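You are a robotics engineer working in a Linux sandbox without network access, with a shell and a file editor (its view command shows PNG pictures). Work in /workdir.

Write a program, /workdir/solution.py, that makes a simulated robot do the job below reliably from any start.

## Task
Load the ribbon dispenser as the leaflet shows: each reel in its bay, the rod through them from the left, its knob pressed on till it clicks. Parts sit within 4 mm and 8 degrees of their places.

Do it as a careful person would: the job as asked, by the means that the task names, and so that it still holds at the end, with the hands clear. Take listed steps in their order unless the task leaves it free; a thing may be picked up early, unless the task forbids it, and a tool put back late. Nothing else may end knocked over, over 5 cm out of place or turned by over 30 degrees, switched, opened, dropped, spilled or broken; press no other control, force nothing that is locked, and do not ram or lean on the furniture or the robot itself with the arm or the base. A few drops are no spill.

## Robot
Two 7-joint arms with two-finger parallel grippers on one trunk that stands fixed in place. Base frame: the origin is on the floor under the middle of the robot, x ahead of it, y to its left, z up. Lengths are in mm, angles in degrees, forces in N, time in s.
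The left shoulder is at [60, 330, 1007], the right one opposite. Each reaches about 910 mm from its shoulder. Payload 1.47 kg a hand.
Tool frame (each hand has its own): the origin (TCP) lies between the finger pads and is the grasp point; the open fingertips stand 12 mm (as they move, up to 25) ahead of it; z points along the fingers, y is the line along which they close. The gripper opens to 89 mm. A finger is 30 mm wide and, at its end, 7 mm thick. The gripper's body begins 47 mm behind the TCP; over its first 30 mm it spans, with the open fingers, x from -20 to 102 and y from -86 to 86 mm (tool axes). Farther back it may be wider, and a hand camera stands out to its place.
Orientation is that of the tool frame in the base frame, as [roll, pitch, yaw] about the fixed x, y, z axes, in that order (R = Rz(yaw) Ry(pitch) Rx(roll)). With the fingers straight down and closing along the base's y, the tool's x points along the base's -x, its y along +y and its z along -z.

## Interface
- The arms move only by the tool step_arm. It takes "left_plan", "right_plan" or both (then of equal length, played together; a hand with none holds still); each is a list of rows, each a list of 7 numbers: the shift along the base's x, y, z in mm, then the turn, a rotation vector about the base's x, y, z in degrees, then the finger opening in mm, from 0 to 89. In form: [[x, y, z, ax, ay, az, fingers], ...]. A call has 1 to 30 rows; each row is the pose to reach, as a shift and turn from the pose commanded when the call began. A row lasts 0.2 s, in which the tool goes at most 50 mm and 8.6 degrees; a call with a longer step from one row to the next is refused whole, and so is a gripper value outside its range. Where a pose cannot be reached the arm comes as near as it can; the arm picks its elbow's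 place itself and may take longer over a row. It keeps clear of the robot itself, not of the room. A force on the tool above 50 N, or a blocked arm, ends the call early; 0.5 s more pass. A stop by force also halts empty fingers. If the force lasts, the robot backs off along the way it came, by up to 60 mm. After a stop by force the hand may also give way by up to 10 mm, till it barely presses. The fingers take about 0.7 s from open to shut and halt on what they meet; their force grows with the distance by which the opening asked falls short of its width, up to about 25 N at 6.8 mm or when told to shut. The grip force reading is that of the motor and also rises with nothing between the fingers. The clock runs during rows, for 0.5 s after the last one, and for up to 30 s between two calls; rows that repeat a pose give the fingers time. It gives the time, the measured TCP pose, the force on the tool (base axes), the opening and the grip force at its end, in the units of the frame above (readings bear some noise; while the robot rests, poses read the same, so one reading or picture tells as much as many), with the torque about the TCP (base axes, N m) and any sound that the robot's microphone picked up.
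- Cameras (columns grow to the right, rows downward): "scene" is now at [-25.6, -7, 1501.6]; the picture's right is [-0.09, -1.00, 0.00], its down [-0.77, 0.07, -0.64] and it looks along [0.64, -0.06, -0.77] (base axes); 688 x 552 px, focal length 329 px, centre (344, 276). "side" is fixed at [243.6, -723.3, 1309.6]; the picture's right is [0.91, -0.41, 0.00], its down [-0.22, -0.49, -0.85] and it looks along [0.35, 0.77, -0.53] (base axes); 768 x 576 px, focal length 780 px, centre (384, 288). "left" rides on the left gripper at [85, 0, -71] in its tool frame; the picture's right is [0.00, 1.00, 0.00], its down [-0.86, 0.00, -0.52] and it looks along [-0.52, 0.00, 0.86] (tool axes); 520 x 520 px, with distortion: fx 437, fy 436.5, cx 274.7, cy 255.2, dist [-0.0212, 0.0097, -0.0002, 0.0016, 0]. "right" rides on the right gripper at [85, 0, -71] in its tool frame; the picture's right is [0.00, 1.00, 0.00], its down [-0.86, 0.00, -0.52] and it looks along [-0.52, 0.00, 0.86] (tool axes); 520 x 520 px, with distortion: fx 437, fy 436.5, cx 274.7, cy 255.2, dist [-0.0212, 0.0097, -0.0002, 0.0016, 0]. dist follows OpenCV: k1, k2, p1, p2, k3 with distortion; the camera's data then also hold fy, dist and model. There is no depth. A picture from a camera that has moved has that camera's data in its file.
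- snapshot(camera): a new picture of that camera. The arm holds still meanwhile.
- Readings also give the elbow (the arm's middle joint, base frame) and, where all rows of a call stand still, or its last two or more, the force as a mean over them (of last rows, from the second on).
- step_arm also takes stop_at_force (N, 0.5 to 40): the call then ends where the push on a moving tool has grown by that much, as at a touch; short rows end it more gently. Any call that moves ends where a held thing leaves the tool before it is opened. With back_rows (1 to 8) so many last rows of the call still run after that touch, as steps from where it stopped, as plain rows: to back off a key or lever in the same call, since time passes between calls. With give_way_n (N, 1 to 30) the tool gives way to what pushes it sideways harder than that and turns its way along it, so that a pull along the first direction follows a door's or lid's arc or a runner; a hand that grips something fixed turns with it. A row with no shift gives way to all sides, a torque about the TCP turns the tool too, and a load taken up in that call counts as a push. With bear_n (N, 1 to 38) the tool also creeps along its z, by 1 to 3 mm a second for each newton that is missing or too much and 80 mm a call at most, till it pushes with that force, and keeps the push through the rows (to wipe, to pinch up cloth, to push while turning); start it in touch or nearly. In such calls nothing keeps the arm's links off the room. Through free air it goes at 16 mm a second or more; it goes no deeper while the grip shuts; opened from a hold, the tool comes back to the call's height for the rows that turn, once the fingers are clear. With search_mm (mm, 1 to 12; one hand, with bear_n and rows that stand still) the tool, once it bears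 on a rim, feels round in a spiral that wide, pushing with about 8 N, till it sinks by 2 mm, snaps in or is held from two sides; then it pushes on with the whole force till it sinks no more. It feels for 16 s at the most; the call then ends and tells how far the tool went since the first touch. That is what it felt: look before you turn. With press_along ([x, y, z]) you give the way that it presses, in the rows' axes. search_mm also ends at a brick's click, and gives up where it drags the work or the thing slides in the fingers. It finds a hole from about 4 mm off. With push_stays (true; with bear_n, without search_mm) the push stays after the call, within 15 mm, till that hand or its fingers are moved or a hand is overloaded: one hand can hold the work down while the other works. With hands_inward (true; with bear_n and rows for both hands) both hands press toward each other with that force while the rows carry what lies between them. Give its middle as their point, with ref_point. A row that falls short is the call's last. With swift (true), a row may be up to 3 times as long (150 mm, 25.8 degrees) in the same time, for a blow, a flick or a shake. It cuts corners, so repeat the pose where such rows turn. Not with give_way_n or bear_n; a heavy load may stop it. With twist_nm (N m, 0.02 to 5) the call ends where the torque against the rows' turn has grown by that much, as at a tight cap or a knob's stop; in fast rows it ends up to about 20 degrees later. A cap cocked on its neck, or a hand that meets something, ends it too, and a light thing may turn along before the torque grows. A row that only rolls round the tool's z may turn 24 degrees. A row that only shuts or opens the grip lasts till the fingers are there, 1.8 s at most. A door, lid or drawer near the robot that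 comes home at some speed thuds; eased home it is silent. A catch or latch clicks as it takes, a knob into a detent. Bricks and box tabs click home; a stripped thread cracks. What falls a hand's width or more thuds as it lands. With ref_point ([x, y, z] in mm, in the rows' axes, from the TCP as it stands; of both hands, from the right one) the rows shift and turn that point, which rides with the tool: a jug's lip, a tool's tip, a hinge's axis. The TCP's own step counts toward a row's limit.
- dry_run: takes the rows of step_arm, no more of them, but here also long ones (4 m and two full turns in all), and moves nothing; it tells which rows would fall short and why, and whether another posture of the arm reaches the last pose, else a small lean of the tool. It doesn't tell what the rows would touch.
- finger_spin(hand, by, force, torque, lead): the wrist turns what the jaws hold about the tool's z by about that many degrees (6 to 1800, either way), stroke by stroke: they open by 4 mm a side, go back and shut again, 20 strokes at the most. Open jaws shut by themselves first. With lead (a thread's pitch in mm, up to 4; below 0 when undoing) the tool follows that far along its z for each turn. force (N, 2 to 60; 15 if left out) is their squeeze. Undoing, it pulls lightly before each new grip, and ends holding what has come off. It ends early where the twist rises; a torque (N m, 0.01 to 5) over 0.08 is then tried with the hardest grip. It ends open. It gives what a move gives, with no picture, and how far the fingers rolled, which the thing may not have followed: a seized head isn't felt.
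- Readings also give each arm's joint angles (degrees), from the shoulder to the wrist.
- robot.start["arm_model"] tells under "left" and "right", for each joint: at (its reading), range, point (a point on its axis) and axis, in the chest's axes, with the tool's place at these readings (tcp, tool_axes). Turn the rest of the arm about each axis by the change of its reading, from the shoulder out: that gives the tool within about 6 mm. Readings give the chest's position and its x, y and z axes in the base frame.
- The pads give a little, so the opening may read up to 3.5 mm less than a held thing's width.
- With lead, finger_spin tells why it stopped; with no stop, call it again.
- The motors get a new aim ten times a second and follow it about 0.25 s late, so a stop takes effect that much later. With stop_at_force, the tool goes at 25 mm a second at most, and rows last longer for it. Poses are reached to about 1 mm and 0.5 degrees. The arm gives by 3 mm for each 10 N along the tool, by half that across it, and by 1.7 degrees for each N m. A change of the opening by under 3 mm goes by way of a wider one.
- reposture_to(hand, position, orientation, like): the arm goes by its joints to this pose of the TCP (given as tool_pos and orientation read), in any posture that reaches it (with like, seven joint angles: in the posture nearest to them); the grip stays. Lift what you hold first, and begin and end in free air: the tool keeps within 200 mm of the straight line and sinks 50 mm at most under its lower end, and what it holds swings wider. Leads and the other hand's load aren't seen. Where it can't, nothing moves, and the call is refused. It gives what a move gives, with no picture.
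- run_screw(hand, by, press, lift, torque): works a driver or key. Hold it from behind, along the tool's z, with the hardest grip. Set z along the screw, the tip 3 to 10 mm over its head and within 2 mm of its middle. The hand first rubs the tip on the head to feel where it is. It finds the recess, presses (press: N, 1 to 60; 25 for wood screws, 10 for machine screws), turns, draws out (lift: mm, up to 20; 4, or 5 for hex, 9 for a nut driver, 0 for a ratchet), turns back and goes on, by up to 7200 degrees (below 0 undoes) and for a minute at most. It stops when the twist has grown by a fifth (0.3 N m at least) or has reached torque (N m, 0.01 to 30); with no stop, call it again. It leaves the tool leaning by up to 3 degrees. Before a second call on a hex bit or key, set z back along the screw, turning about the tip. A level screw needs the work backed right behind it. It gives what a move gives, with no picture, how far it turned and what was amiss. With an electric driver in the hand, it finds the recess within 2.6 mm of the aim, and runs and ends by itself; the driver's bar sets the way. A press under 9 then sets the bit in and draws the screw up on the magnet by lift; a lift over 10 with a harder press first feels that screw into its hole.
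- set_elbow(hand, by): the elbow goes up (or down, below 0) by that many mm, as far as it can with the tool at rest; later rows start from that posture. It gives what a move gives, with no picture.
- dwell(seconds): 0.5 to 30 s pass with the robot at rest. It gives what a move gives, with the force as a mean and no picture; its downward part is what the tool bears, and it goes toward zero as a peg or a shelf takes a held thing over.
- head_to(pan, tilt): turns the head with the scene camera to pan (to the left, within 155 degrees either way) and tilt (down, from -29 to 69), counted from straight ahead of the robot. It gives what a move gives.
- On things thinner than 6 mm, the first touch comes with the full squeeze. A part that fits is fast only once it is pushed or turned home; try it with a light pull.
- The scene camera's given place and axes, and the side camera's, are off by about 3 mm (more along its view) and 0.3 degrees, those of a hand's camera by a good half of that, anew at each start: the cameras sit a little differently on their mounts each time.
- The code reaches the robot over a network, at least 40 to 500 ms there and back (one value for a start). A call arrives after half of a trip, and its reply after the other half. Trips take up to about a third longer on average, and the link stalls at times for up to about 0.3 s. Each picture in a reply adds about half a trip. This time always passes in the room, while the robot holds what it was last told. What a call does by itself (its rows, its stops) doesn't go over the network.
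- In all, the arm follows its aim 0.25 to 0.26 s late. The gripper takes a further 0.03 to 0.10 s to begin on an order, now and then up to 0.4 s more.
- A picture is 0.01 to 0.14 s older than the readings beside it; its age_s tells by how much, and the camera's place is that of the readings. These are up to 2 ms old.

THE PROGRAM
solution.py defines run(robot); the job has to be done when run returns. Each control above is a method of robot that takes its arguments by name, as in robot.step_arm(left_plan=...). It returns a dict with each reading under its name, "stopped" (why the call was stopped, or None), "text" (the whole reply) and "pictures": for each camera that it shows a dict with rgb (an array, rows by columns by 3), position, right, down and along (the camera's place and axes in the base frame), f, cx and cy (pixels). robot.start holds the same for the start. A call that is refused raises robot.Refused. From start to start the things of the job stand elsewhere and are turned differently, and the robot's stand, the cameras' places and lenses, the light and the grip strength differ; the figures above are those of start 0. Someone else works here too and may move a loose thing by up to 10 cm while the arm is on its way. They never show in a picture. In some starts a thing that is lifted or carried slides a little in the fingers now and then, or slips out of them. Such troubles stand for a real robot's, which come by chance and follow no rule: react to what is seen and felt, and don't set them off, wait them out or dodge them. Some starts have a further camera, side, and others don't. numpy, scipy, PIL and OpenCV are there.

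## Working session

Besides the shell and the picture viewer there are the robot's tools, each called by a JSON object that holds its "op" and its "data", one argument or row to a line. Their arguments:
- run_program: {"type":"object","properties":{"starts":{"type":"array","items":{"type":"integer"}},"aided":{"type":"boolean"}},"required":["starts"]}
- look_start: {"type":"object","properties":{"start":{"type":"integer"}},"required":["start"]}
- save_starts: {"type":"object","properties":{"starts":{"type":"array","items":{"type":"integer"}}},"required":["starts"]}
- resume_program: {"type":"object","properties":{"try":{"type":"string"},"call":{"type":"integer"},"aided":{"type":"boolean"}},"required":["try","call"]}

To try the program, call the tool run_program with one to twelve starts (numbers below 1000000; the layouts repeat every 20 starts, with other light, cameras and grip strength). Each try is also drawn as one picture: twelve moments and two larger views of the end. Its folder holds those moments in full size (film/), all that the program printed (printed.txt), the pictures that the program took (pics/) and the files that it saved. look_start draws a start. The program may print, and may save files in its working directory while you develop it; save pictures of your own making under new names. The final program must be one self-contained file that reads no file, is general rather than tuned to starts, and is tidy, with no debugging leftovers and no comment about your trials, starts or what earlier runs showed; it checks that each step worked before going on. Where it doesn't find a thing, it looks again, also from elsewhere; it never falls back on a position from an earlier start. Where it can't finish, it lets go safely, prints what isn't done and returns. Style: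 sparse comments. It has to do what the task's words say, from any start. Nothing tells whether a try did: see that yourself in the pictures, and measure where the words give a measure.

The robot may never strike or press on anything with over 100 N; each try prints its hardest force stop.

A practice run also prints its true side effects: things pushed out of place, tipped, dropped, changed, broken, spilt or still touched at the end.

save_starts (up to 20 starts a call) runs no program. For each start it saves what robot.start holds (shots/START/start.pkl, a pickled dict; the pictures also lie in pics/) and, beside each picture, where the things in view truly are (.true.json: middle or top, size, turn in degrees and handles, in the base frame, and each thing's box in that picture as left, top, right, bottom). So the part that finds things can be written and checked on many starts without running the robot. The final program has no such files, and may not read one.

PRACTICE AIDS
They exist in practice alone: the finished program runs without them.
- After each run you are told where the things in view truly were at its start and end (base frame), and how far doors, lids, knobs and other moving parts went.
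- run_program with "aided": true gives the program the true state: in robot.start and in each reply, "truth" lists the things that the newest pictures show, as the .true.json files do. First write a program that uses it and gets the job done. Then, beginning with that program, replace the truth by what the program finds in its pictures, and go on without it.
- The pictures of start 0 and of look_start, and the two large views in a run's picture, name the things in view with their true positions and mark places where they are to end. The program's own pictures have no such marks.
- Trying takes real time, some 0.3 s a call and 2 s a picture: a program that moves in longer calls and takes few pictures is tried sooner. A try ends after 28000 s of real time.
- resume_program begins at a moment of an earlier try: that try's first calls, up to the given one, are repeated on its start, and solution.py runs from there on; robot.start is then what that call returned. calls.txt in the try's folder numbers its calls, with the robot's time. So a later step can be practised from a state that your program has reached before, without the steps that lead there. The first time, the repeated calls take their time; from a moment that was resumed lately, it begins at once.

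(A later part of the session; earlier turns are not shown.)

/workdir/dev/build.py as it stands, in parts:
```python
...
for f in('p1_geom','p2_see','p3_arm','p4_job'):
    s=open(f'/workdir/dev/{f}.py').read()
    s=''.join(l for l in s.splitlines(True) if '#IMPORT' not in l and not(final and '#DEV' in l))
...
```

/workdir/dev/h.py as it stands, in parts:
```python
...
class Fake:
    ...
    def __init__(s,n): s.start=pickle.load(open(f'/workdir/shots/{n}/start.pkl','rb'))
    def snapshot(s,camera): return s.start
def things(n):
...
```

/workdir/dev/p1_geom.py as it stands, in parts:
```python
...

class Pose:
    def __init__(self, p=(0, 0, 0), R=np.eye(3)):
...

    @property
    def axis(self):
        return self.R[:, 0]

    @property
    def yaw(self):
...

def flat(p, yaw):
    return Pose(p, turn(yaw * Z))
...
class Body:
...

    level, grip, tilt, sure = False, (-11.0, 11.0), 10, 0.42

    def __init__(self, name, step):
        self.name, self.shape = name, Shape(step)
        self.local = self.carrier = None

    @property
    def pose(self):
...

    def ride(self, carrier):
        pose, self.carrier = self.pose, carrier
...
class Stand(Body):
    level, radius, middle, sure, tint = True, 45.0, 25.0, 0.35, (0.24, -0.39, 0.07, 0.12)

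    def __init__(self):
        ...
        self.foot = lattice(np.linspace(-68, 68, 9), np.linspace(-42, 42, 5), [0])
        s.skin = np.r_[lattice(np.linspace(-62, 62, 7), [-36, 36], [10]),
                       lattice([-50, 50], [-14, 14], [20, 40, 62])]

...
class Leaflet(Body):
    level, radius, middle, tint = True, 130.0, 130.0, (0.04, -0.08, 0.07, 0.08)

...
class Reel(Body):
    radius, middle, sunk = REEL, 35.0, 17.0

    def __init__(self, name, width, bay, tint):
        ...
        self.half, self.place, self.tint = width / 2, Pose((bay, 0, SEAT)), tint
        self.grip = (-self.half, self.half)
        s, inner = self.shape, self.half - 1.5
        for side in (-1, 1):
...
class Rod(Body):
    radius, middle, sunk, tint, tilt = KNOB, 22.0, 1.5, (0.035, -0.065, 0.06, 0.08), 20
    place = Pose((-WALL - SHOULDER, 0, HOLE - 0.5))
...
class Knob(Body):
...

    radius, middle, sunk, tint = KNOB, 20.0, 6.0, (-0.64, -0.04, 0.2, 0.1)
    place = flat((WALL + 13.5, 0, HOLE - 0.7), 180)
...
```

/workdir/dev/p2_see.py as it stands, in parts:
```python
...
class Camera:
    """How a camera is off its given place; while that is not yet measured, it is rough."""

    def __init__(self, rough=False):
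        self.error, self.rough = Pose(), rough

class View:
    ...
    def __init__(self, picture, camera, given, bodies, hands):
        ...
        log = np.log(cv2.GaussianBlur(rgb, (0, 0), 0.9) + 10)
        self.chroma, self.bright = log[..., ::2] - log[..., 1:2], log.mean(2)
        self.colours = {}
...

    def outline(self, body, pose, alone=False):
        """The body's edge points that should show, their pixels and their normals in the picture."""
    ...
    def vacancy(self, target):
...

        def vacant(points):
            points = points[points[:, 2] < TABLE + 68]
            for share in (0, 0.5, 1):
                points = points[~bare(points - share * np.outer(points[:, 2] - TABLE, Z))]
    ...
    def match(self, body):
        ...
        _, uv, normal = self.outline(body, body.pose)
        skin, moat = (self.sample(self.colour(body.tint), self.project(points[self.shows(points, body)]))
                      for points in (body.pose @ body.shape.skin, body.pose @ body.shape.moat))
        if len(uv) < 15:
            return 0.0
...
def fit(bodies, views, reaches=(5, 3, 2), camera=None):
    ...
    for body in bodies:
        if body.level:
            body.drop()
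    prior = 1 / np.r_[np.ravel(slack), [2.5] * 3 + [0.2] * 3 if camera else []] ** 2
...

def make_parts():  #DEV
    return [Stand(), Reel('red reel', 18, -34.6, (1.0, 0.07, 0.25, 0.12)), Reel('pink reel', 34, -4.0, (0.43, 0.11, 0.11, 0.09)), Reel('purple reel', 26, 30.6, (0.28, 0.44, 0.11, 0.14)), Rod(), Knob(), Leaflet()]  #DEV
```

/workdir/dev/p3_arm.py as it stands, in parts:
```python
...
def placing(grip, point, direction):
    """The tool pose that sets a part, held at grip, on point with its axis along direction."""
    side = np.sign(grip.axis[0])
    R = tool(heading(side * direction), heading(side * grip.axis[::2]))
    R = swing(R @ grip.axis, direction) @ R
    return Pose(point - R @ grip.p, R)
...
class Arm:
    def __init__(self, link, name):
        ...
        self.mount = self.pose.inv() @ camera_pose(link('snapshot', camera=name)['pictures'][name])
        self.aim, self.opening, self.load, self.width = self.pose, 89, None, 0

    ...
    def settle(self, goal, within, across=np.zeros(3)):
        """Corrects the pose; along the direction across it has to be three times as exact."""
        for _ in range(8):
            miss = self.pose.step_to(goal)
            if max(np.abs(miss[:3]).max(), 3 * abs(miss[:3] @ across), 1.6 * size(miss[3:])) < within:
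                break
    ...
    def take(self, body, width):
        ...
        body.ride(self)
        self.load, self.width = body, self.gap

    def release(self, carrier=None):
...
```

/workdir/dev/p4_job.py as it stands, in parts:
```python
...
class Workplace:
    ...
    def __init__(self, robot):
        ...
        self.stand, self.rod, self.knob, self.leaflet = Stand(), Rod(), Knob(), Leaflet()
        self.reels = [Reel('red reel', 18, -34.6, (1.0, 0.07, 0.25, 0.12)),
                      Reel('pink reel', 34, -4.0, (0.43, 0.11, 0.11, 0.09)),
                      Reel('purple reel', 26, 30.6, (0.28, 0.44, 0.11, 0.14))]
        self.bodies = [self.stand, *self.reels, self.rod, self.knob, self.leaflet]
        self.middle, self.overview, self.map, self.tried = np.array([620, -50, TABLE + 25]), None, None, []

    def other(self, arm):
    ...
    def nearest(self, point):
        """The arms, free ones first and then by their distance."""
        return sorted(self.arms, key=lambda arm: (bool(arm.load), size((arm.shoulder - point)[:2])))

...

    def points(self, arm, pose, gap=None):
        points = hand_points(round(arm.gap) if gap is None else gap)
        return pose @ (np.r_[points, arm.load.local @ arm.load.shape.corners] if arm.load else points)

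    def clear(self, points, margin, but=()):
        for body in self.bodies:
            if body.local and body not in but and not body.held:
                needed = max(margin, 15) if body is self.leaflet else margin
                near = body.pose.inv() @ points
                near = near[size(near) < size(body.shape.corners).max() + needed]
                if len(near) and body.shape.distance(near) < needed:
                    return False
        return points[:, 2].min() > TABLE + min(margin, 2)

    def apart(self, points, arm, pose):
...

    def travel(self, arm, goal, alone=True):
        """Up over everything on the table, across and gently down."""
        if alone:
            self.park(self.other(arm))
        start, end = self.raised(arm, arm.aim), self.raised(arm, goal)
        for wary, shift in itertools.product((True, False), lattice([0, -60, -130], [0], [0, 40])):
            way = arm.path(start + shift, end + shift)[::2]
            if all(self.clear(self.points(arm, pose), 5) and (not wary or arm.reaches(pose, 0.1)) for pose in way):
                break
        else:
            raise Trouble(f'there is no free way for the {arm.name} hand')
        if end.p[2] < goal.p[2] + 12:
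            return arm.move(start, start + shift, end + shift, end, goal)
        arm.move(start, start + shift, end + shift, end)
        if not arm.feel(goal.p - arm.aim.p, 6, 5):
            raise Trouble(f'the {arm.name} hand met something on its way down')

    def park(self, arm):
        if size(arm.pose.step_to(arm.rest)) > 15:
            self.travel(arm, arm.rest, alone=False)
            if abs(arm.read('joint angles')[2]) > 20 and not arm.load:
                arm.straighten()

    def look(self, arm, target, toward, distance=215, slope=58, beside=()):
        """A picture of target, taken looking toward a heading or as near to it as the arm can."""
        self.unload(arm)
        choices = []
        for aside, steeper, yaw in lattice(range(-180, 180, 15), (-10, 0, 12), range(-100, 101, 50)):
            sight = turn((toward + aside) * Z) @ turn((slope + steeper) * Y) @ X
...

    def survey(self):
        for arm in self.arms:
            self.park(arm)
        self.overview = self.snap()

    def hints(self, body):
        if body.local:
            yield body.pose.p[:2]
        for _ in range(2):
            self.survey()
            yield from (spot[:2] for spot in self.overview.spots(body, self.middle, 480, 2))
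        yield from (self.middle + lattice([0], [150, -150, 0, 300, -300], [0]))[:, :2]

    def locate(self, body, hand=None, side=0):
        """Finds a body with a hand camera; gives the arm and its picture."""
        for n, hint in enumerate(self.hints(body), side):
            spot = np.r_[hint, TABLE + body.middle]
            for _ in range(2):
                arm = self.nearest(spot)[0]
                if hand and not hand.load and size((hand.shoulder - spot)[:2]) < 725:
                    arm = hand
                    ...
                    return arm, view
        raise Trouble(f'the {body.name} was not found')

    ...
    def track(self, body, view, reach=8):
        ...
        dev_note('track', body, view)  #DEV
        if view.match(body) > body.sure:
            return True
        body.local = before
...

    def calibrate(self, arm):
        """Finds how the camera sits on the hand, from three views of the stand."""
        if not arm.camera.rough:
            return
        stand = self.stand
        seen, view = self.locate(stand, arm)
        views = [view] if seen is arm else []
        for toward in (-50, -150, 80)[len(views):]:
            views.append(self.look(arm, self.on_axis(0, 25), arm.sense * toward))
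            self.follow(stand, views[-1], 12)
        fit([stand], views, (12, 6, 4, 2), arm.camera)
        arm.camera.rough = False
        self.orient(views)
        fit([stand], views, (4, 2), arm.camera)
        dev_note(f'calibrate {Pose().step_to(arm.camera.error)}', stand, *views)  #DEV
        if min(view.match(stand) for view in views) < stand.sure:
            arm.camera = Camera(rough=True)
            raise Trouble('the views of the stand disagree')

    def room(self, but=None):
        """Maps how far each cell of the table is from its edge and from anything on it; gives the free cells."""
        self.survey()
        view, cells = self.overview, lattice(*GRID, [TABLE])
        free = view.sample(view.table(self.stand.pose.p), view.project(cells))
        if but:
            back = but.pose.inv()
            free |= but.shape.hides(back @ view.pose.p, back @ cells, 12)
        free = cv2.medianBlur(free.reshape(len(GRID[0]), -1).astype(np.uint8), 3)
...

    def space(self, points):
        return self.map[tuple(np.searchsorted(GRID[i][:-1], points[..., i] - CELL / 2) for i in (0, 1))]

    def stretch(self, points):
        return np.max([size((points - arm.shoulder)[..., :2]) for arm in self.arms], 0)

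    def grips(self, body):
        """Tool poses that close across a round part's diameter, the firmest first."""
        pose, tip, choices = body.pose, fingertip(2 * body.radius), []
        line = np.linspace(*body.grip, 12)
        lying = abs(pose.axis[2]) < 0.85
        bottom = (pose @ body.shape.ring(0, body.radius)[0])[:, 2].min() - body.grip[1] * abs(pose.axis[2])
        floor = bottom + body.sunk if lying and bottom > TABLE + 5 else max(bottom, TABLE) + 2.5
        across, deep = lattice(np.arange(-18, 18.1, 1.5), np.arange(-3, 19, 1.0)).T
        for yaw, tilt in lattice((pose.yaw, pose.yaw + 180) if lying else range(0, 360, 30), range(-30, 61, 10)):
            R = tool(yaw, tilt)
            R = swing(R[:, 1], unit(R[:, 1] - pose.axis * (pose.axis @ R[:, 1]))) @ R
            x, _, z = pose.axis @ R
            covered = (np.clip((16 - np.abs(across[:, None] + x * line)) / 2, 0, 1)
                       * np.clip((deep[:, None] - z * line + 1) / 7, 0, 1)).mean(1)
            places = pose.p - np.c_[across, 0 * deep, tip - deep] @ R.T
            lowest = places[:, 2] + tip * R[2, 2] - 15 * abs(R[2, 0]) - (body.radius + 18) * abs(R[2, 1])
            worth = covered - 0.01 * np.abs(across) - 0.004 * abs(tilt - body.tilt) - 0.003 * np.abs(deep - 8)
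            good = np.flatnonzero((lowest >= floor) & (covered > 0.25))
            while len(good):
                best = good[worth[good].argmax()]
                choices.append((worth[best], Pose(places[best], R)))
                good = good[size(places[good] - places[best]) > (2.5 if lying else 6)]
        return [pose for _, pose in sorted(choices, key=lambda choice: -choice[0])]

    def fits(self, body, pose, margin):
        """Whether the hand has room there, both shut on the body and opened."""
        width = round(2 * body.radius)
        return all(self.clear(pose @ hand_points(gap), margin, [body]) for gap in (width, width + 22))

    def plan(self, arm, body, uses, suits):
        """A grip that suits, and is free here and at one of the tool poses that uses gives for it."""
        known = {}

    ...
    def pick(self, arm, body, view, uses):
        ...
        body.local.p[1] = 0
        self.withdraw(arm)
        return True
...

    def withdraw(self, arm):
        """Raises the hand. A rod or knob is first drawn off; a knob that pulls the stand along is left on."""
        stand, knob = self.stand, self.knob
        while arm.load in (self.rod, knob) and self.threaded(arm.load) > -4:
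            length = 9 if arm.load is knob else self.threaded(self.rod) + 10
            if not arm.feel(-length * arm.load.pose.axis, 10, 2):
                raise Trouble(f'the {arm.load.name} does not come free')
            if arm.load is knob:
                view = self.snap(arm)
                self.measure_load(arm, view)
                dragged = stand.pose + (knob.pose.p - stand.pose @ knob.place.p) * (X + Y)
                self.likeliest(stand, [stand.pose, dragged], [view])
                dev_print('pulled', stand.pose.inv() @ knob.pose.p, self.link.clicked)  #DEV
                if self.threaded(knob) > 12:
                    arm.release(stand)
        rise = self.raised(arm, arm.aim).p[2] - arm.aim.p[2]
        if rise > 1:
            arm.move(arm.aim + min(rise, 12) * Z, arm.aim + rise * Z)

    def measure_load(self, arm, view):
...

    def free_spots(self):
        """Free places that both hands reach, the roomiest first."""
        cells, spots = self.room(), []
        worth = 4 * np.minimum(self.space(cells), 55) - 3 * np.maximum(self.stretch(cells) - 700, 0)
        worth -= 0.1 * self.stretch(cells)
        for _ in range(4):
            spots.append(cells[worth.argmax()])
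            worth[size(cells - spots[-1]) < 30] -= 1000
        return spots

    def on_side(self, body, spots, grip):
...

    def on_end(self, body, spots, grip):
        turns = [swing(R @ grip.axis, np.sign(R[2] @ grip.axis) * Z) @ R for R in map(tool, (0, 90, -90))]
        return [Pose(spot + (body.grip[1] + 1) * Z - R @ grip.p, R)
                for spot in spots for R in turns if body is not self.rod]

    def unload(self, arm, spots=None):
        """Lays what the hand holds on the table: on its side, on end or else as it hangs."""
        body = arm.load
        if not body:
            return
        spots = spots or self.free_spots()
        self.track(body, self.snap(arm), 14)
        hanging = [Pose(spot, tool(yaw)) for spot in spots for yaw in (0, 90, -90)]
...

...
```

View /workdir/v/a.png

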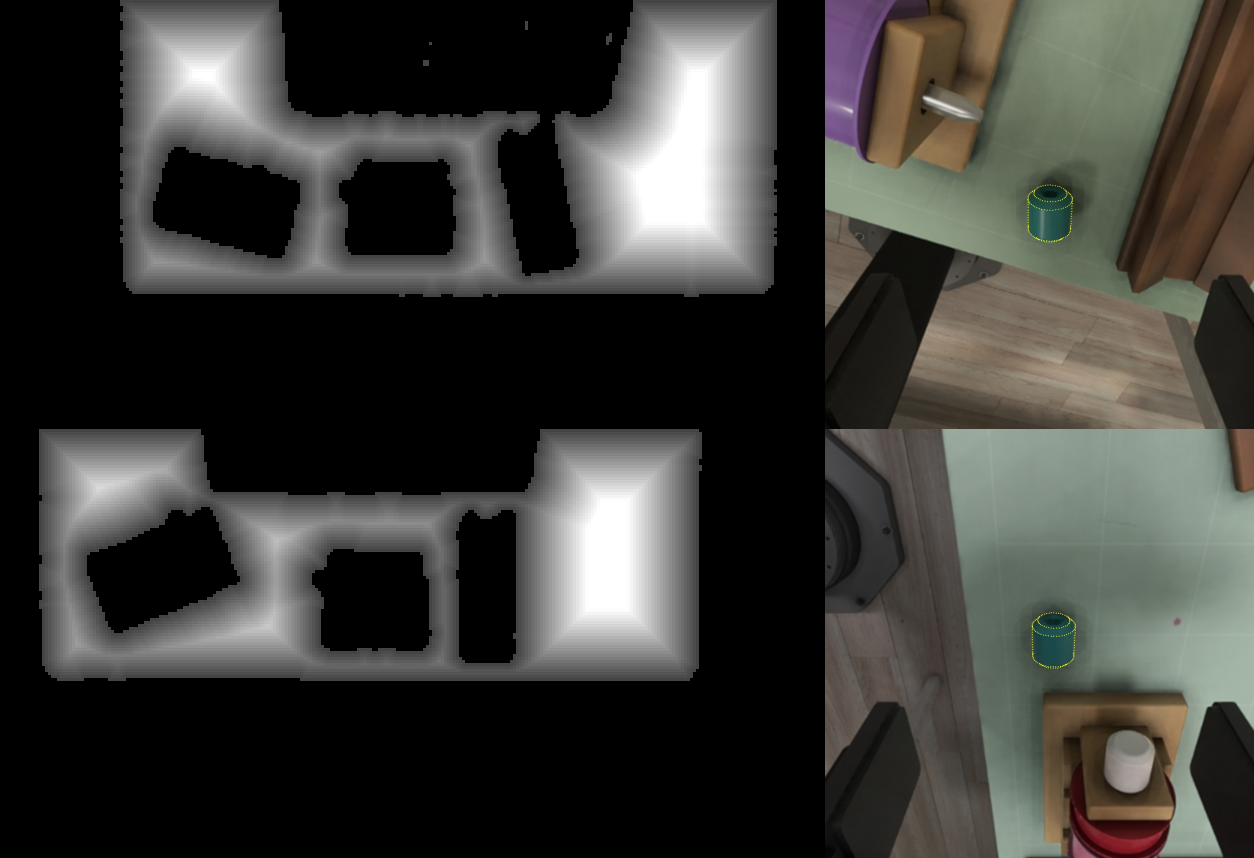

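```bash
cd /workdir; cat > /tmp/ed1.py <<'E'
import re
def sub(f,*pairs):
    s=open(f).read()
    for a,b in pairs:
        assert s.count(a)==1,(f,s.count(a),a[:70])
        s=s.replace(a,b)
    open(f,'w').write(s)
def method(f,name,new):
    s=open(f).read()
    m=list(re.finditer(r'^    def %s\(.*?(?=^    def |^    @|^class |^def |\Z)'%name,s,re.S|re.M))
    assert len(m)==1,(name,len(m))
    tail=m[0][0][len(m[0][0].rstrip('\n')):]
    s=s[:m[0].start()]+(new.strip('\n')+tail if new else '')+s[m[0].end():]
    open(f,'w').write(s)
P1,P2,P3,P4=(f'/workdir/dev/{n}.py' for n in('p1_geom','p2_see','p3_arm','p4_job'))
E
cp /tmp/ed1.py dev/ed.py; cat > /tmp/e.py <<'E'
import sys; sys.path.insert(0,'/workdir/dev')
from ed import *
sub(P1,
("""    level, grip, tilt, sure = False, (-11.0, 11.0), 10, 0.42
""","""    level, half, tilt, sure, berth, height = False, 11.0, 10, 0.42, 0.0, 50.0
"""),
("""        self.local = self.carrier = None

""","""        self.local, self.carrier, self.by_ends = None, None, False

"""),
("""    def ride(self, carrier):""","""    @property
    def width(self):
        return round(2 * (self.half if self.by_ends else self.radius))

    def ride(self, carrier):"""),
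("    level, radius, middle, sure, tint = True, 45.0, 25.0, 0.35, (0.24, -0.39, 0.07, 0.12)\n",
 "    level, radius, middle, sure, height, tint = True, 45.0, 25.0, 0.35, 75.0, (0.21, -0.33, 0.09, 0.13)\n"),
("""lattice(np.linspace(-62, 62, 7), [-36, 36], [10]),
                       lattice([-50, 50], [-14, 14], [20, 40, 62])]""","""lattice(np.linspace(-62, 62, 9), [-36, 36], [11]),
                       lattice([-51, 51], [-14, 0, 14], [25, 66])]"""),
("    level, radius, middle, tint = True, 130.0, 130.0, (0.04","    level, radius, middle, berth, tint = True, 130.0, 130.0, 11.0, (0.04"),
("    radius, middle, sunk = REEL, 35.0, 17.0","    radius, middle, sunk, berth, height = REEL, 35.0, 17.0, 1.2, 74.0"),
("        self.grip = (-self.half, self.half)\n",""),
("(0.035, -0.065, 0.06, 0.08), 20","(0.03, -0.05, 0.06, 0.08), 20"),
("(-0.64, -0.04, 0.2, 0.1)","(-0.68, -0.03, 0.2, 0.1)"),
)
sub(P2,
('''    """How a camera is off its given place; while that is not yet measured, it is rough."""''',
 '''    """How a camera is off its given place, and its colour cast; till these are measured, it is rough."""'''),
("self.error, self.rough = Pose(), rough","self.error, self.tinge, self.rough = Pose(), np.zeros(2), rough"),
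("log[..., ::2] - log[..., 1:2], log.mean(2)","log[..., ::2] - log[..., 1:2] - camera.tinge, log.mean(2)"),
("""        def vacant(points):
            points = points[points[:, 2] < TABLE + 68]
""","""        def vacant(points):
"""),
("""        skin, moat = (self.sample(self.colour(body.tint), self.project(points[self.shows(points, body)]))
                      for points in (body.pose @ body.shape.skin, body.pose @ body.shape.moat))
""","""        skin, moat = (self.probe(self.colour(body.tint), body, points) for points in (body.shape.skin, body.shape.moat))
"""),
("""    def outline(self, body, pose, alone=False):""","""    def probe(self, image, body, points):
        points = body.pose @ points
        return self.sample(image, self.project(points[self.shows(points, body)]))

    def outline(self, body, pose, alone=False):"""),
("        if body.level:\n            body.drop()","        if body.level and not rough:\n            body.drop()"),
)
s=open(P2).read(); s=s[:s.index('def make_parts')].rstrip('\n')+'\n'; open(P2,'w').write(s)
sub(P3,
("""    side = np.sign(grip.axis[0])
    R = tool(heading(side * direction), heading(side * grip.axis[::2]))
""","""    tilt = wrap(2 * heading(grip.axis[::2])) / 2 if abs(grip.axis[1]) < 0.7 else 0
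    R = tool(heading(direction) - heading(tool(0, tilt) @ grip.axis), tilt)
"""),
("self.aim, self.opening, self.load, self.width = self.pose, 89, None, 0","self.aim, self.opening, self.load, self.width, self.origin = self.pose, 89, None, 0, None"),
("it has to be three times as exact","it has to be twice as exact"),
("3 * abs(miss[:3] @ across)","2 * abs(miss[:3] @ across)"),
("self.load, self.width = body, self.gap\n","self.load, self.width, self.origin = body, self.gap, None\n"),
)
sub(P4,
("(1.0, 0.07, 0.25, 0.12)","(0.92, 0.05, 0.25, 0.12)"),("(0.43, 0.11, 0.11, 0.09)","(0.45, 0.12, 0.11, 0.09)"),("(0.28, 0.44, 0.11, 0.14)","(0.26, 0.43, 0.11, 0.14)"),
("""        self.middle, self.overview, self.map, self.tried = np.array([620, -50, TABLE + 25]), None, None, []
""","""        self.middle, self.tried, self.misses = np.array([620, -50, TABLE + 25]), [], 0
        self.overview = self.distances = self.clutter = None
"""),
("for n, hint in enumerate(self.hints(body), side):","for n, hint in enumerate(self.hints(body), side + self.misses):"),
("        raise Trouble(f'the {body.name} was not found')","        self.misses += 1\n        raise Trouble(f'the {body.name} was not found')"),
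("        if view.match(body) > body.sure:\n            return True","        if view.match(body) > body.sure - 0.06 * body.local.near(before, 1.5, 1.5):\n            return True"),
)
method(P4,'points','''
    def points(self, arm, pose, gap=None):
        points, body = hand_points(round(arm.gap) if gap is None else gap), arm.load
        return pose @ (np.r_[points, body.local @ np.r_[body.shape.corners, body.shape.skin]] if body else points)
''')
method(P4,'clear','''
    def clear(self, points, margin, but=()):
        for body in self.bodies:
            if body.local and body not in but and not body.held:
                near = body.pose.inv() @ points
                near = near[size(near) < size(body.shape.corners).max() + margin + body.berth]
                if len(near) and body.shape.distance(near) < margin + body.berth:
                    return False
        return points[:, 2].min() > TABLE + min(margin, 2)
''')
method(P4,'raised','''
    def raised(self, arm, pose, extra=0):
        height = TABLE + (arm.load.height if arm.load else 95) + extra
        return pose + Z * max(0, height - self.points(arm, pose)[:, 2].min())
''')
method(P4,'travel','''
    def travel(self, arm, goal, alone=True):
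        """Up as far as needed, across and gently down."""
        if alone:
            self.park(self.other(arm))
        for wary, back, extra in itertools.product((True, False), (0, -60, -130), (0, 20, 40, 80)):
            start, end = self.raised(arm, arm.aim, extra), self.raised(arm, goal, extra)
            stops = start, start + back * X, end + back * X, end
            way = arm.path(*stops[1:3], 12)
            if (all(self.clear(self.points(arm, pose), 5) for pose in way)
                    and all(arm.reaches(pose, 0.1) for pose in way[::4] if wary)):
                break
        else:
            raise Trouble(f'there is no free way for the {arm.name} hand')
        if end.p[2] < goal.p[2] + 12:
            return arm.move(*stops, goal)
        arm.move(*stops)
        if not arm.feel(goal.p - arm.aim.p, 6, 5):
            raise Trouble(f'the {arm.name} hand met something on its way down')
''')
method(P4,'park','''
    def park(self, arm):
        self.unload(arm)
        if size(arm.pose.step_to(arm.rest)) > 15:
            self.travel(arm, arm.rest, alone=False)
            if abs(arm.read('joint angles')[2]) > 20:
                arm.straighten()
''')
method(P4,'survey','''
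    def survey(self):
        """Pictures the table, and maps its edges and what is on it besides the stand."""
        for arm in self.arms:
            self.park(arm)
        view = self.overview = self.snap()
        if self.stand.local:
            back = self.stand.pose.inv()
            free = view.sample(view.table(self.stand.pose.p), view.project(CELLS))
            free |= self.stand.shape.hides(back @ view.pose.p, back @ CELLS, 12)
            free = cv2.medianBlur(free.reshape(len(GRID[0]), -1).astype(np.uint8), 3)
            inward = np.cumsum(free, 0)
            self.clutter = (free == 0) & (inward > 5)
            # The table's front face looks like 20 mm more of its top.
            self.distances = CELL * cv2.distanceTransform(np.pad(free & (inward > 5), 1), cv2.DIST_L2, 5)[1:-1, 1:-1]
            dev_image('room', self.distances)  #DEV
''')
method(P4,'calibrate','''
    def calibrate(self, arm):
        """Finds how the camera sits on the hand, from three views of the stand."""
        if not arm.camera.rough:
            return
        stand = self.stand
        seen, view = self.locate(stand, arm)
        found = [(view, stand.pose.p, view.match(stand))] if seen is arm else []
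        for toward in (-50, -150, 80)[len(found):]:
            view = self.look(arm, self.on_axis(0, 25), arm.sense * toward)
            if not self.search(stand, view, self.on_axis(0, 25)):
                raise Trouble('the stand is not where it was')
            found.append((view, stand.pose.p, view.match(stand)))
        views, places, matches = zip(*found)
        unknowns = np.vstack([np.c_[X, Y, -view.pose.R] for view in views])
        x, y, *shift = np.linalg.lstsq(unknowns, np.ravel(np.array(places) - TABLE * Z), rcond=None)[0]
        stand.pose, arm.camera.error, arm.camera.rough = flat((x, y, TABLE), stand.pose.yaw), Pose(shift), False
        fit([stand], views, (5, 3, 2), arm.camera)
        self.orient(views)
        fit([stand], views, (4, 2), arm.camera)
        dev_note(f'calibrate {Pose().step_to(arm.camera.error)} {np.array(matches)}', stand, *views)  #DEV
        if any(view.match(stand) < max(stand.sure, match - 0.08) for view, match in zip(views, matches)):
            arm.camera = Camera(rough=True)
            raise Trouble('the views of the stand disagree')
        chroma = np.vstack([view.probe(view.chroma, stand, stand.shape.skin) for view in views])
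        arm.camera.tinge = np.clip(np.median(chroma, 0) - stand.tint[:2], -0.12, 0.12)
''')
method(P4,'room','''
    def room(self, points):
        return self.distances[cell(points)]
''')
method(P4,'space','''
    def space(self, points):
        outside = np.abs(self.stand.pose.inv() @ points)[..., :2] - (80, 42)
        return np.minimum(self.room(points), size(np.maximum(outside, 0)))
''')
sub(P1,("""def flat(p, yaw):""","""def cell(points):
    return tuple(np.searchsorted(GRID[i][:-1], points[..., i] - CELL / 2) for i in (0, 1))


def flat(p, yaw):"""),
("""class Pose:""","""CELLS = lattice(*GRID, [TABLE])


class Pose:"""))
method(P4,'grips','''
    def grips(self, body):
        """Tool poses that close across a round part's diameter, or on its ends; the firmest first."""
        pose, tip, choices = body.pose, fingertip(body.width), []
        line = np.linspace(-1, 1, 12) * (0.7 * body.radius if body.by_ends else body.half)
        lying = abs(pose.axis[2]) < 0.85
        if body.by_ends and (not lying or body is self.rod):
            return []
        bottom = (pose @ body.shape.ring(0, body.radius)[0])[:, 2].min() - body.half * abs(pose.axis[2])
        floor = bottom + body.sunk if lying and bottom > TABLE + 5 else max(bottom, TABLE) + 2.5
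        across, deep = lattice(np.arange(-18, 18.1, 1.5), np.arange(-3, 19, 1.0)).T
        yaws = pose.yaw + 90 * body.by_ends + np.arange(0, 360, 180 if lying else 30)
        for yaw, tilt in lattice(yaws, range(-30, 61, 10)):
            R = tool(yaw, tilt)
            along = pose.axis * (pose.axis @ R[:, 1])
            R = swing(R[:, 1], unit(along if body.by_ends else R[:, 1] - along)) @ R
            x, _, z = X if body.by_ends else pose.axis @ R
            covered = (np.clip((16 - np.abs(across[:, None] + x * line)) / 2, 0, 1)
                       * np.clip((deep[:, None] - z * line + 1) / 7, 0, 1)).mean(1)
            places = pose.p - np.c_[across, 0 * deep, tip - deep] @ R.T
            lowest = places[:, 2] + tip * R[2, 2] - 15 * abs(R[2, 0]) - (body.width / 2 + 18) * abs(R[2, 1])
            worth = covered - 0.01 * np.abs(across) - 0.004 * abs(tilt - body.tilt) - 0.003 * np.abs(deep - 8)
            good = np.flatnonzero((lowest >= floor) & (covered > 0.25))
            while len(good):
                best = good[worth[good].argmax()]
                choices.append((worth[best], Pose(places[best], R)))
                good = good[size(places[good] - places[best]) > (2.5 if lying else 6)]
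        return [pose for _, pose in sorted(choices, key=lambda choice: -choice[0])]
''')
method(P4,'fits','''
    def fits(self, body, pose, margin):
        """Whether the hand has room there, both shut on the body and opened."""
        shut, opened = (hand_points(gap) for gap in (body.width, body.width + 22))
        housing = pose @ opened[opened[:, 2] < -50]
        return (not self.clutter[cell(housing[housing[:, 2] < TABLE + 42])].any()
                and all(self.clear(pose @ points, margin, [body]) for points in (shut, opened)))
''')
method(P4,'pick','''
    def pick(self, arm, body, view, uses, height):
        """Takes a part that view shows, with unknown things in mind up to height; tells whether there was a grip."""
        opening, vacant = body.width + 22, view.vacancy(body)
        cradled = abs(body.pose.axis[2]) < 0.12 and body.pose.p[2] > TABLE + body.radius + 5 and not body.by_ends

        def suits(pose):
            points = pose @ hand_points(opening)
            return (not any(pose.near(tried, 30, 25) for tried in self.tried)
                    and (cradled and pose.R[2, 2] < -0.92 or vacant(points[points[:, 2] < TABLE + height])))

        pose = self.plan(arm, body, uses, suits)
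        if pose is None:
            return False
        self.park(self.other(arm))
        self.tried.append(pose)
        arm.opening = opening
        self.travel(arm, pose @ Pose(-48 * Z))
        close, before = self.snap(arm), body.pose
        self.follow(body, close, 12)
        fit([body], [close, view], (5, 3, 2))
        if close.match(body) < body.sure:
            self.follow(body, close)
        dev_note('pick', body, close, view)  #DEV
        pose = Pose(body.pose.p, swing(before.axis, body.pose.axis)) @ (pose + -before.p)
        pose = self.plan(arm, body, uses, functools.partial(pose.near, mm=6, degrees=8)) or pose
        if not self.fits(body, pose, 0.3):
            raise Trouble(f'the {body.name} cannot be gripped as planned')
        arm.move(pose @ Pose(-32 * Z))
        if not arm.feel(pose.p - arm.pose.p, 4, 4):
            arm.move(pose @ Pose(-48 * Z))
            raise Trouble(f'the fingers met something at the {body.name}')
        arm.settle(pose, 1.0)
        arm.take(body, body.width)
        self.tried.clear()
        body.local.p[1] = 0
        self.withdraw(arm)
        if not arm.load:
            raise Trouble(f'the {body.name} holds fast')
        return True
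''')
method(P4,'withdraw','''
    def withdraw(self, arm):
        """Raises the hand. A rod or knob is first drawn off; a part that holds fast is left on the stand."""
        part = arm.load
        if part in (self.rod, self.knob) and self.threaded(part) > -4:
            if not arm.feel(-(self.threaded(part) + 8) * part.pose.axis, 1.6 if part is self.knob else 4, 1.5):
                dev_print('pulled', self.stand.pose.inv() @ part.pose.p, self.link.clicked)  #DEV
                arm.relax()
                arm.release(self.stand)
        low = arm.aim
        rise = self.raised(arm, low).p[2] - low.p[2]
        if arm.load and rise > 1:
            arm.move(low + min(rise, 10) * Z)
            if arm.read('mean force')[2] < -2:
                arm.move(low)
                arm.release(self.stand)
        if rise > 1:
            arm.move(self.raised(arm, low))
''')
method(P4,'free_spots','''
    def free_spots(self):
        """Free places that both hands reach, the roomiest first."""
        space, stretch, spots = self.space(CELLS), self.stretch(CELLS), []
        worth = 4 * np.minimum(space, 55) - 3 * np.maximum(stretch - 700, 0) - 0.1 * stretch - 1000 * (space < 15)
        for _ in range(4):
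            spots.append(CELLS[worth.argmax()])
            worth[size(CELLS - spots[-1]) < 30] -= 1000
        return spots
''')
method(P4,'on_end','''
    def on_end(self, body, spots, grip):
        turns = [swing(R @ grip.axis, np.sign(R[2] @ grip.axis) * Z) @ R for R in map(tool, (0, 90, -90))]
        return [Pose(spot + (body.half + 1) * Z - R @ grip.p, R)
                for spot in spots for R in turns if body is not self.rod and not body.by_ends]

    def hanging(self, body, spots, grip):
        points = np.r_[hand_points(body.width), grip @ body.shape.corners]
        poses = [Pose(spot + (points[:, 2].max() + 2.5) * Z, tool(yaw)) for spot in spots for yaw in (0, 90, -90)]
        return [pose for pose in poses if self.space(pose @ grip @ body.shape.skin).min() > 8]

    def let_go(self, arm, depth):
        """Lowers what the hand holds till it touches down, and leaves it there."""
        if arm.feel(-(depth - 4) * Z):
            arm.feel(-9 * Z, 1.8, 0.6)
        arm.relax()
        arm.release()
        self.withdraw(arm)
''')
s=open(P4).read(); i=s.rindex('    def let_go'); j=s.index('    def refit'); open(P4,'w').write(s[:i]+s[j:])
method(P4,'unload','''
    def unload(self, arm):
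        """Puts what the hand holds back where it lay, or on the table: on its side, on end or as it hangs."""
        body = arm.load
        if not body:
            return
        if body is not self.stand:
            self.track(body, self.snap(arm), 14)
            poses, spots = [placing(body.local, arm.origin.p, arm.origin.axis)] if arm.origin else [], self.free_spots()
            for lay in (self.on_side, self.on_end, self.hanging):
                poses += lay(body, spots, body.local)
            for pose in poses:
                if arm.reaches(pose, 0.5) and self.fits(body, pose, 0) and self.clear(self.points(arm, pose + 5 * Z), 1):
                    self.travel(arm, pose + 15 * Z)
                    return self.let_go(arm, 15)
        self.let_go(arm, self.points(arm, arm.aim)[:, 2].min() - TABLE)

    def grasp(self, body, arms, uses):
        """Takes a part for one of its uses or, failing that, in a way that lets it be laid down better."""
        view, spots = self.examine(body, arms[0]), self.free_spots()
        origin = body.pose
        for height in (30, 0):
            body.by_ends = False
            if any(self.pick(arm, body, view, uses, height) for arm in arms):
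                body.carrier.origin = origin if abs(origin.axis[2]) < 0.12 else None
                return
            for body.by_ends, lay, arm in itertools.product((False, True), (self.on_side, self.on_end, self.hanging),
                                                            self.nearest(origin.p)):
                if self.pick(arm, body, view, functools.partial(lay, body, spots), height):
                    return
        self.tried.clear()
        raise Trouble(f'no hand can grip the {body.name}')
''')
method(P4,'fetch','''
    def fetch(self, body, arms, uses):
        """Has one of arms hold a part for one of its uses, if need be by way of the table; gives both."""
        for _ in range(4):
            self.grasp(body, arms, uses)
            arm = body.carrier
            for margin, (n, pose) in itertools.product((1.9, 0.3), enumerate(uses(body.local) if arm in arms else [])):
                if arm.reaches(pose, 0.5) and self.fits(body, pose, margin):
                    return arm, n
            self.unload(arm)
        raise Trouble(f'the {body.name} cannot be turned the right way')
''')
sub(P4,
('''        """Finds a part; of the knob, also the end with the hole."""
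        arm, view = self.locate(body, hand)
''','''        """Finds a part and the reels beside it; of the knob, also the end with the hole."""
        self.survey()
        arm, view = self.locate(body, hand)
        for reel in self.reels:
            if reel is not body and not reel.carrier and not self.search(reel, view, body.pose.p):
                if reel.local and view.shows(reel.pose.p[None], reel)[0]:
                    reel.local = None
'''),
("""        cells = self.room(stand)
        if not self.handy() or self.space(stand.pose @ stand.foot).min() < 15:
            space = self.space(cells[:, None] + flat((0, 0, 0), -90) @ stand.foot).min(1)
            worth = (3 * np.minimum(space, 30) + np.minimum(space, 70) - 0.2 * size(cells - stand.pose.p)
                     - 2 * np.maximum(self.stretch(cells) - 650, 0))
            self.carry_stand(flat(cells[worth.argmax()], -90))
""","""        self.survey()
        if not self.handy() or self.room(stand.pose @ stand.foot).min() < 15:
            room = self.room(CELLS[:, None] + flat((0, 0, 0), -90) @ stand.foot).min(1)
            worth = (3 * np.minimum(room, 30) + np.minimum(room, 70) - 0.2 * size(CELLS - stand.pose.p)
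                     - 2 * np.maximum(self.stretch(CELLS) - 650, 0) - 1000 * (room < 8))
            self.carry_stand(flat(CELLS[worth.argmax()], -90))
"""),
("        self.unload(arm)\n        self.park(self.other(arm))\n        arm.opening, target","        self.park(self.other(arm))\n        arm.opening, target"),
("min(self.space(pose @ stand.local @ stand.foot).min() for pose in way)","min(self.room(pose @ stand.local @ stand.foot).min() for pose in way)"),
("        self.let_go(arm, 14)\n","        self.let_go(arm, 8)\n        stand.drop()\n"),
("        self.unload(arm)\n        choices = []","        choices = []"),
("        self.unload(arm)\n        stop = Pose","        stop = Pose"),
("entered(rod.local, -18) + 50 * Z)","entered(rod.local, -18) + 20 * Z)"),
("for up in (0, 50)]","for up in (0, 25)]"),
("""        self.travel(arm, off_wall(knob.local, 30) + 45 * Z)
""","""        self.travel(arm, off_wall(knob.local, 30) + 15 * Z)
"""),
("""            raise Trouble('the knob is not fast')
""","""            raise Trouble('the knob is not fast')
        self.verify(arm)
"""),
('''        """Finds the stand anew and checks what it holds; a part that is amiss in three views counts as loose."""
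        doubtful = self.loaded()
''','''        """Finds the stand anew and checks what it holds; a part that is amiss in three views counts as loose."""
        doubtful = self.loaded()[-1:] if self.rod in self.loaded() else self.loaded()
'''),
)
method(P4,'load_reel','''
    def load_reel(self, reel):
        stand, outward = self.stand, reel.place.p[0] / 33

        def seats(grip):
            return [placing(grip, stand.pose @ reel.place.p + Z, side * np.sign(grip.axis[0]) * stand.pose.axis)
                    for side in (-1, 1)]

        def seat():
            self.refit(arm)
            if not self.fits(reel, seats(reel.local)[side] + 5 * Z, 0):
                raise Trouble(f'the {reel.name} sits badly in the fingers')
            return seats(reel.local)[side], stand.pose.axis

        def enters(pose):
            for height, depth in ((21, 3), (18, 3.5)):
                arm.settle(pose + height * Z, 0.9, along)
                if not arm.feel(-depth * Z, 3, 0.5):
                    arm.move(arm.pose + 4 * Z)
                    return False
            return True

        arm, side = self.fetch(reel, self.arms[::-1], seats)
        self.travel(arm, seats(reel.local)[side] + 62 * Z)
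        goal, along = seat()
        arm.settle(goal + 50 * Z + -2.2 * outward * along, 1.0)
        if not arm.feel(-27 * Z, 3, 3):
            raise Trouble(f'the {reel.name} met something over its bay')
        goal, along = seat()
        if not any(enters(goal + (aside + 0.6 * outward) * along) for aside in (0, 0.9, -0.9, 1.8, -1.8)):
            raise Trouble(f'the {reel.name} does not go into its bay')
        if arm.feel(-10 * Z, 4, 1.5):
            arm.feel(-6 * Z, 2.5, 0.6)
        arm.release(stand)
        arm.move(arm.aim + 75 * Z)
        self.verify(arm)
''')
method(P4,'draw_out','''
    def draw_out(self, arm):
        if arm.load is self.stand:
            self.unload(arm)
            self.stand.drop()
        self.withdraw(arm)
''')
method(P4,'recover','''
    def recover(self):
        """Draws the hands out, empties them and looks at the stand again."""
        for arm in self.arms:
            with contextlib.suppress(Trouble):
                arm.relax()
        for step, arm in itertools.product((self.draw_out, self.unload), self.arms):
            step(arm)
        if self.stand.local:
            self.verify()
''')
sub(P4,("        return [(name, step) for name, step, done in steps if not done]","        return [(name, step) for name, step, done in steps if not done and not steps[-1][2]]"),
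("(self.draw_out, self.unload, self.park), self.arms","(self.draw_out, self.park), self.arms"))
method(P4,'work','''
    def work(self):
        failures, shaken = collections.Counter(), False
        while shaken or self.remaining():
            name, step = (self.remaining() + [('checking', None)])[0]
            try:
                (self.recover if shaken else step)()
                shaken = False
            except Trouble as trouble:
                print(f'While {name}: {trouble}.')
                dev_trouble(trouble)  #DEV
                failures[name], shaken = failures[name] + 1, True
                if failures[name] > 9 or self.misses > 2:
                    raise
''')
E
python /tmp/e.py && python dev/build.py && grep -n "\.grip\b\|self\.map" dev/p[1-4]*.py
```

```text
1533 lines
```

```bash
cd /workdir; cat > dev/t13.py <<'E'
from h import *
np.set_printoptions(precision=2)
builtins.dev_note=lambda what,b,*v: print('   ',what,b.pose.p,round(b.pose.yaw,2),np.array([x.match(b) for x in v])) if what.startswith('calib') else None
for run in sorted(os.path.basename(d) for d in glob.glob('/workdir/runs/012_*')):
    L=open(f'/workdir/runs/{run}/log.txt').read().splitlines(); snaps=[]; done=set()
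    for l in L:
        if l.startswith('  ') and 'snapshot' in l: snaps.append((int(l.split()[0]),l.split()[3]))
        if l.startswith('calibrate') and snaps[-1][1] not in done:
            cam=snaps[-1][1]; done.add(cam); calls=[c for c,n in snaps if n==cam][-3:]
            j=logged(run,calls[0]); arm=getattr(j,cam); arm.camera=Camera(rough=True); it=iter(calls)
            j.stand.pose=j.stand.pose+np.array([3,-4,0]); j.stand.drop()
            j.look=lambda *a,**k: replay(j,run,next(it),arm)
            def locate(b,h):
                v=j.look(); assert j.search(b,v,j.on_axis(0,25)); return arm,v
            j.locate=locate; print(run,cam,calls,l[10:60]); t=time.time()
            try: j.calibrate(arm); print('    tinge',arm.camera.tinge,round(time.time()-t))
            except Trouble as e: print('    FAIL',e)
E
python dev/t13.py 2>&1 | cut -c1-170
```

```text
012_start10 right [10, 13, 16] [-0.81  2.69 -5.78  0.23  0.12  0.03] stand [698.1
    calibrate [ 2.07 -0.19 -7.3   0.05 -0.12  0.19] [0.56 0.6  0.58] [695.41 -79.39 740.  ] 12.5 [0.55 0.59 0.58]
    tinge [-0.03 -0.02] 11
012_start10 left [128, 131, 134] [ 0.38  2.05 -0.26  0.16 -0.17  0.04] stand [630.7
    calibrate [ 0.08  2.21 -0.15  0.15 -0.17  0.05] [0.56 0.49 0.56] [630.77 -41.07 740.  ] -89.81 [0.56 0.48 0.56]
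    tinge [-0.04  0.  ] 8
012_start11 right [10, 13, 16] [-0.95  1.04  1.36  0.17  0.34 -0.14] stand [ 574.
    calibrate [-0.97  0.76  1.21  0.17  0.35 -0.13] [0.53 0.5  0.54] [ 574.65 -163.25  740.  ] -31.72 [0.51 0.48 0.54]
    tinge [0.01 0.04] 8
012_start11 left [36, 39, 42] [-0.28  0.43  0.17  0.22 -0.09  0.03] stand [576.9
    calibrate [-0.37  0.39  0.04  0.22 -0.09  0.03] [0.57 0.57 0.62] [576.95 -60.52 740.  ] -90.0 [0.56 0.56 0.62]
    tinge [0.   0.04] 7
012_start12 right [10, 13, 16] [ 0.41  1.33 -3.32  0.08 -0.14 -0.06] stand [ 584.
    calibrate [ 0.4   1.34 -3.32  0.08 -0.14 -0.06] [0.61 0.46 0.55] [ 584.55 -148.12  740.  ] -55.43 [0.61 0.46 0.56]
    tinge [ 0.04 -0.07] 8
012_start12 left [37, 40, 43] [ 2.21  1.95 -1.07  0.22 -0.09  0.  ] stand [583.8
    calibrate [ 2.31  2.   -0.94  0.22 -0.1   0.  ] [0.54 0.53 0.57] [583.85 -55.53 740.  ] -90.04 [0.54 0.53 0.58]
    tinge [ 0.03 -0.04] 9
012_start13 right [10, 13, 16] [1.01 0.69 1.21 0.4  0.02 0.  ] stand [621.32 -88.
    calibrate [0.83 0.53 1.11 0.4  0.02 0.  ] [0.54 0.59 0.55] [621.32 -88.34 740.  ] -155.09 [0.51 0.58 0.54]
    tinge [ 0.02 -0.02] 8
012_start13 left [41, 44, 47] [-1.65  0.46 -1.81  0.07  0.08  0.16] stand [634.3
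    calibrate [-1.85  0.56 -1.76  0.08  0.08  0.16] [0.53 0.48 0.58] [634.38 -32.35 740.  ] -91.21 [0.52 0.48 0.57]
    tinge [0. 0.] 9
012_start14 right [10, 13, 16] [-1.93  1.76 -3.86  0.19  0.21  0.01] stand [599.5
    calibrate [-2.13  1.59 -3.96  0.19  0.21  0.02] [0.54 0.52 0.55] [599.56 -90.1  740.  ] 110.9 [0.54 0.52 0.55]
    tinge [-0.04  0.05] 10
012_start14 left [38, 41, 44] [-0.14  1.64  2.79  0.07  0.   -0.04] stand [600.0
    calibrate [ 1.07  2.5   3.61  0.06  0.07 -0.07] [0.56 0.54 0.58] [601.88 -28.59 740.  ] -89.54 [0.55 0.54 0.57]
    tinge [-0.02  0.04] 9
012_start2 left [10, 13, 16] [-0.44  0.57  0.63  0.07  0.2  -0.13] stand [616.7
    calibrate [-0.55  0.71  0.6   0.07  0.2  -0.13] [0.53 0.55 0.58] [616.72   5.31 740.  ] -74.0 [0.53 0.55 0.57]
    tinge [ 0.04 -0.07] 9
012_start2 right [24, 27, 30] [-0.51 -0.37 -2.45 -0.06  0.03 -0.06] stand [616.7
    calibrate [-0.59 -0.56 -2.69 -0.06  0.03 -0.06] [0.51 0.51 0.53] [616.71   5.1  740.  ] -74.32 [0.5  0.51 0.52]
    tinge [ 0.05 -0.09] 9
012_start3 left [10, 13, 16] [-0.17 -1.61  0.24  0.2   0.    0.12] stand [701.7
    calibrate [-0.37 -1.35  0.39  0.2   0.    0.12] [0.53 0.53 0.53] [701.73  37.15 740.  ] 72.79 [0.53 0.53 0.53]
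    tinge [0.01 0.01] 9
012_start3 right [39, 42, 45] [-1.81  0.91 -0.32 -0.    0.16  0.12] stand [637.8
    calibrate [-2.    0.84 -0.38  0.    0.16  0.13] [0.51 0.5  0.56] [637.81   0.54 740.  ] -90.39 [0.5  0.5  0.57]
    tinge [0.02 0.02] 7
012_start5 right [10, 13, 16] [ 0.6   1.63 -1.84  0.31  0.13 -0.17] stand [ 627.
    calibrate [ 0.5   1.52 -2.03  0.31  0.13 -0.17] [0.53 0.51 0.57] [ 627.51 -165.84  740.  ] -121.42 [0.54 0.52 0.57]
    tinge [ 0.01 -0.03] 9
012_start5 left [36, 39, 42] [-1.62  0.15 -3.53  0.13  0.09 -0.07] stand [582.8
    calibrate [-1.63  0.19 -3.39  0.13  0.1  -0.07] [0.53 0.5  0.6 ] [582.82 -91.02 740.  ] -89.61 [0.53 0.5  0.59]
    tinge [-0.01  0.  ] 8
012_start6 right [10, 13, 16] [-0.51  1.37  3.69  0.06 -0.07  0.01] stand [639.0
    calibrate [-0.57  1.1   3.54  0.05 -0.08  0.  ] [0.48 0.53 0.49] [639.01 -52.88 740.  ] 53.75 [0.48 0.53 0.48]
    tinge [ 0.04 -0.07] 8
012_start6 left [39, 42, 45] [-0.9   0.39 -2.28 -0.09  0.19 -0.01] stand [602.0
    calibrate [-1.28  0.39 -2.28 -0.09  0.19 -0.  ] [0.38 0.55 0.62] [602.01 -27.21 740.  ] -90.07 [0.55 0.54 0.61]
    tinge [ 0.05 -0.05] 10
012_start8 right [10, 13, 16] [ 1.37  0.47 -3.36  0.28 -0.07  0.08] stand [611.8
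    calibrate [ 1.29  0.14 -3.43  0.28 -0.08  0.08] [0.54 0.52 0.51] [611.84 -64.4  740.  ] 165.71 [0.54 0.52 0.51]
    tinge [ 0.02 -0.01] 9
012_start8 left [38, 41, 44] [ 0.36  1.05 -1.47  0.35 -0.18  0.04] stand [611.6
    calibrate [ 0.25  1.09 -1.54  0.35 -0.18  0.05] [0.55 0.56 0.6 ] [611.65 -16.75 740.  ] -90.1 [0.55 0.56 0.61]
    tinge [ 0.02 -0.02] 10
012_start9 right [10, 13, 16] [ 2.24  2.03 -3.22  0.09  0.07  0.08] stand [595.3
    calibrate [ 2.02  2.11 -3.17  0.09  0.08  0.08] [0.54 0.56 0.58] [595.38 -70.27 740.  ] -4.56 [0.54 0.56 0.58]
    tinge [0.02 0.01] 11
012_start9 left [51, 54, 57] [-0.46  0.33  1.46  0.23  0.    0.21] stand [577.4
    calibrate [-0.75  0.33  1.47  0.23 -0.    0.21] [0.52 0.52 0.57] [577.48 -60.15 740.  ] -89.99 [0.49 0.51 0.57]
    tinge [-0.02  0.04] 9
```

```bash
cd /workdir; cat > /tmp/e.py <<'E'
import sys; sys.path.insert(0,'/workdir/dev')
from ed import *
sub(P4,
("self.middle, self.tried, self.misses = np.array([620, -50, TABLE + 25]), [], 0","self.middle, self.tried, self.misses, self.setbacks = np.array([620, -50, TABLE + 25]), [], 0, 0"),
("arm.sense * toward)\n            if not self.search(stand","arm.sense * (toward + 15 * (self.setbacks % 3)))\n            if not self.search(stand"),
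("side + self.misses):","side + self.misses):"),
("failures[name], shaken = failures[name] + 1, True","failures[name], self.setbacks, shaken = failures[name] + 1, self.setbacks + 1, True"),
('''        """The arms, free ones first and then by their distance."""
        return sorted(self.arms, key=lambda arm: (bool(arm.load), size((arm.shoulder - point)[:2])))''',
'''        return sorted(self.arms, key=lambda arm: size((arm.shoulder - point)[:2]))'''),
("if hand and not hand.load and size(","if hand and size("),
)
E
python /tmp/e.py && python dev/build.py
```

```text
1532 lines
```

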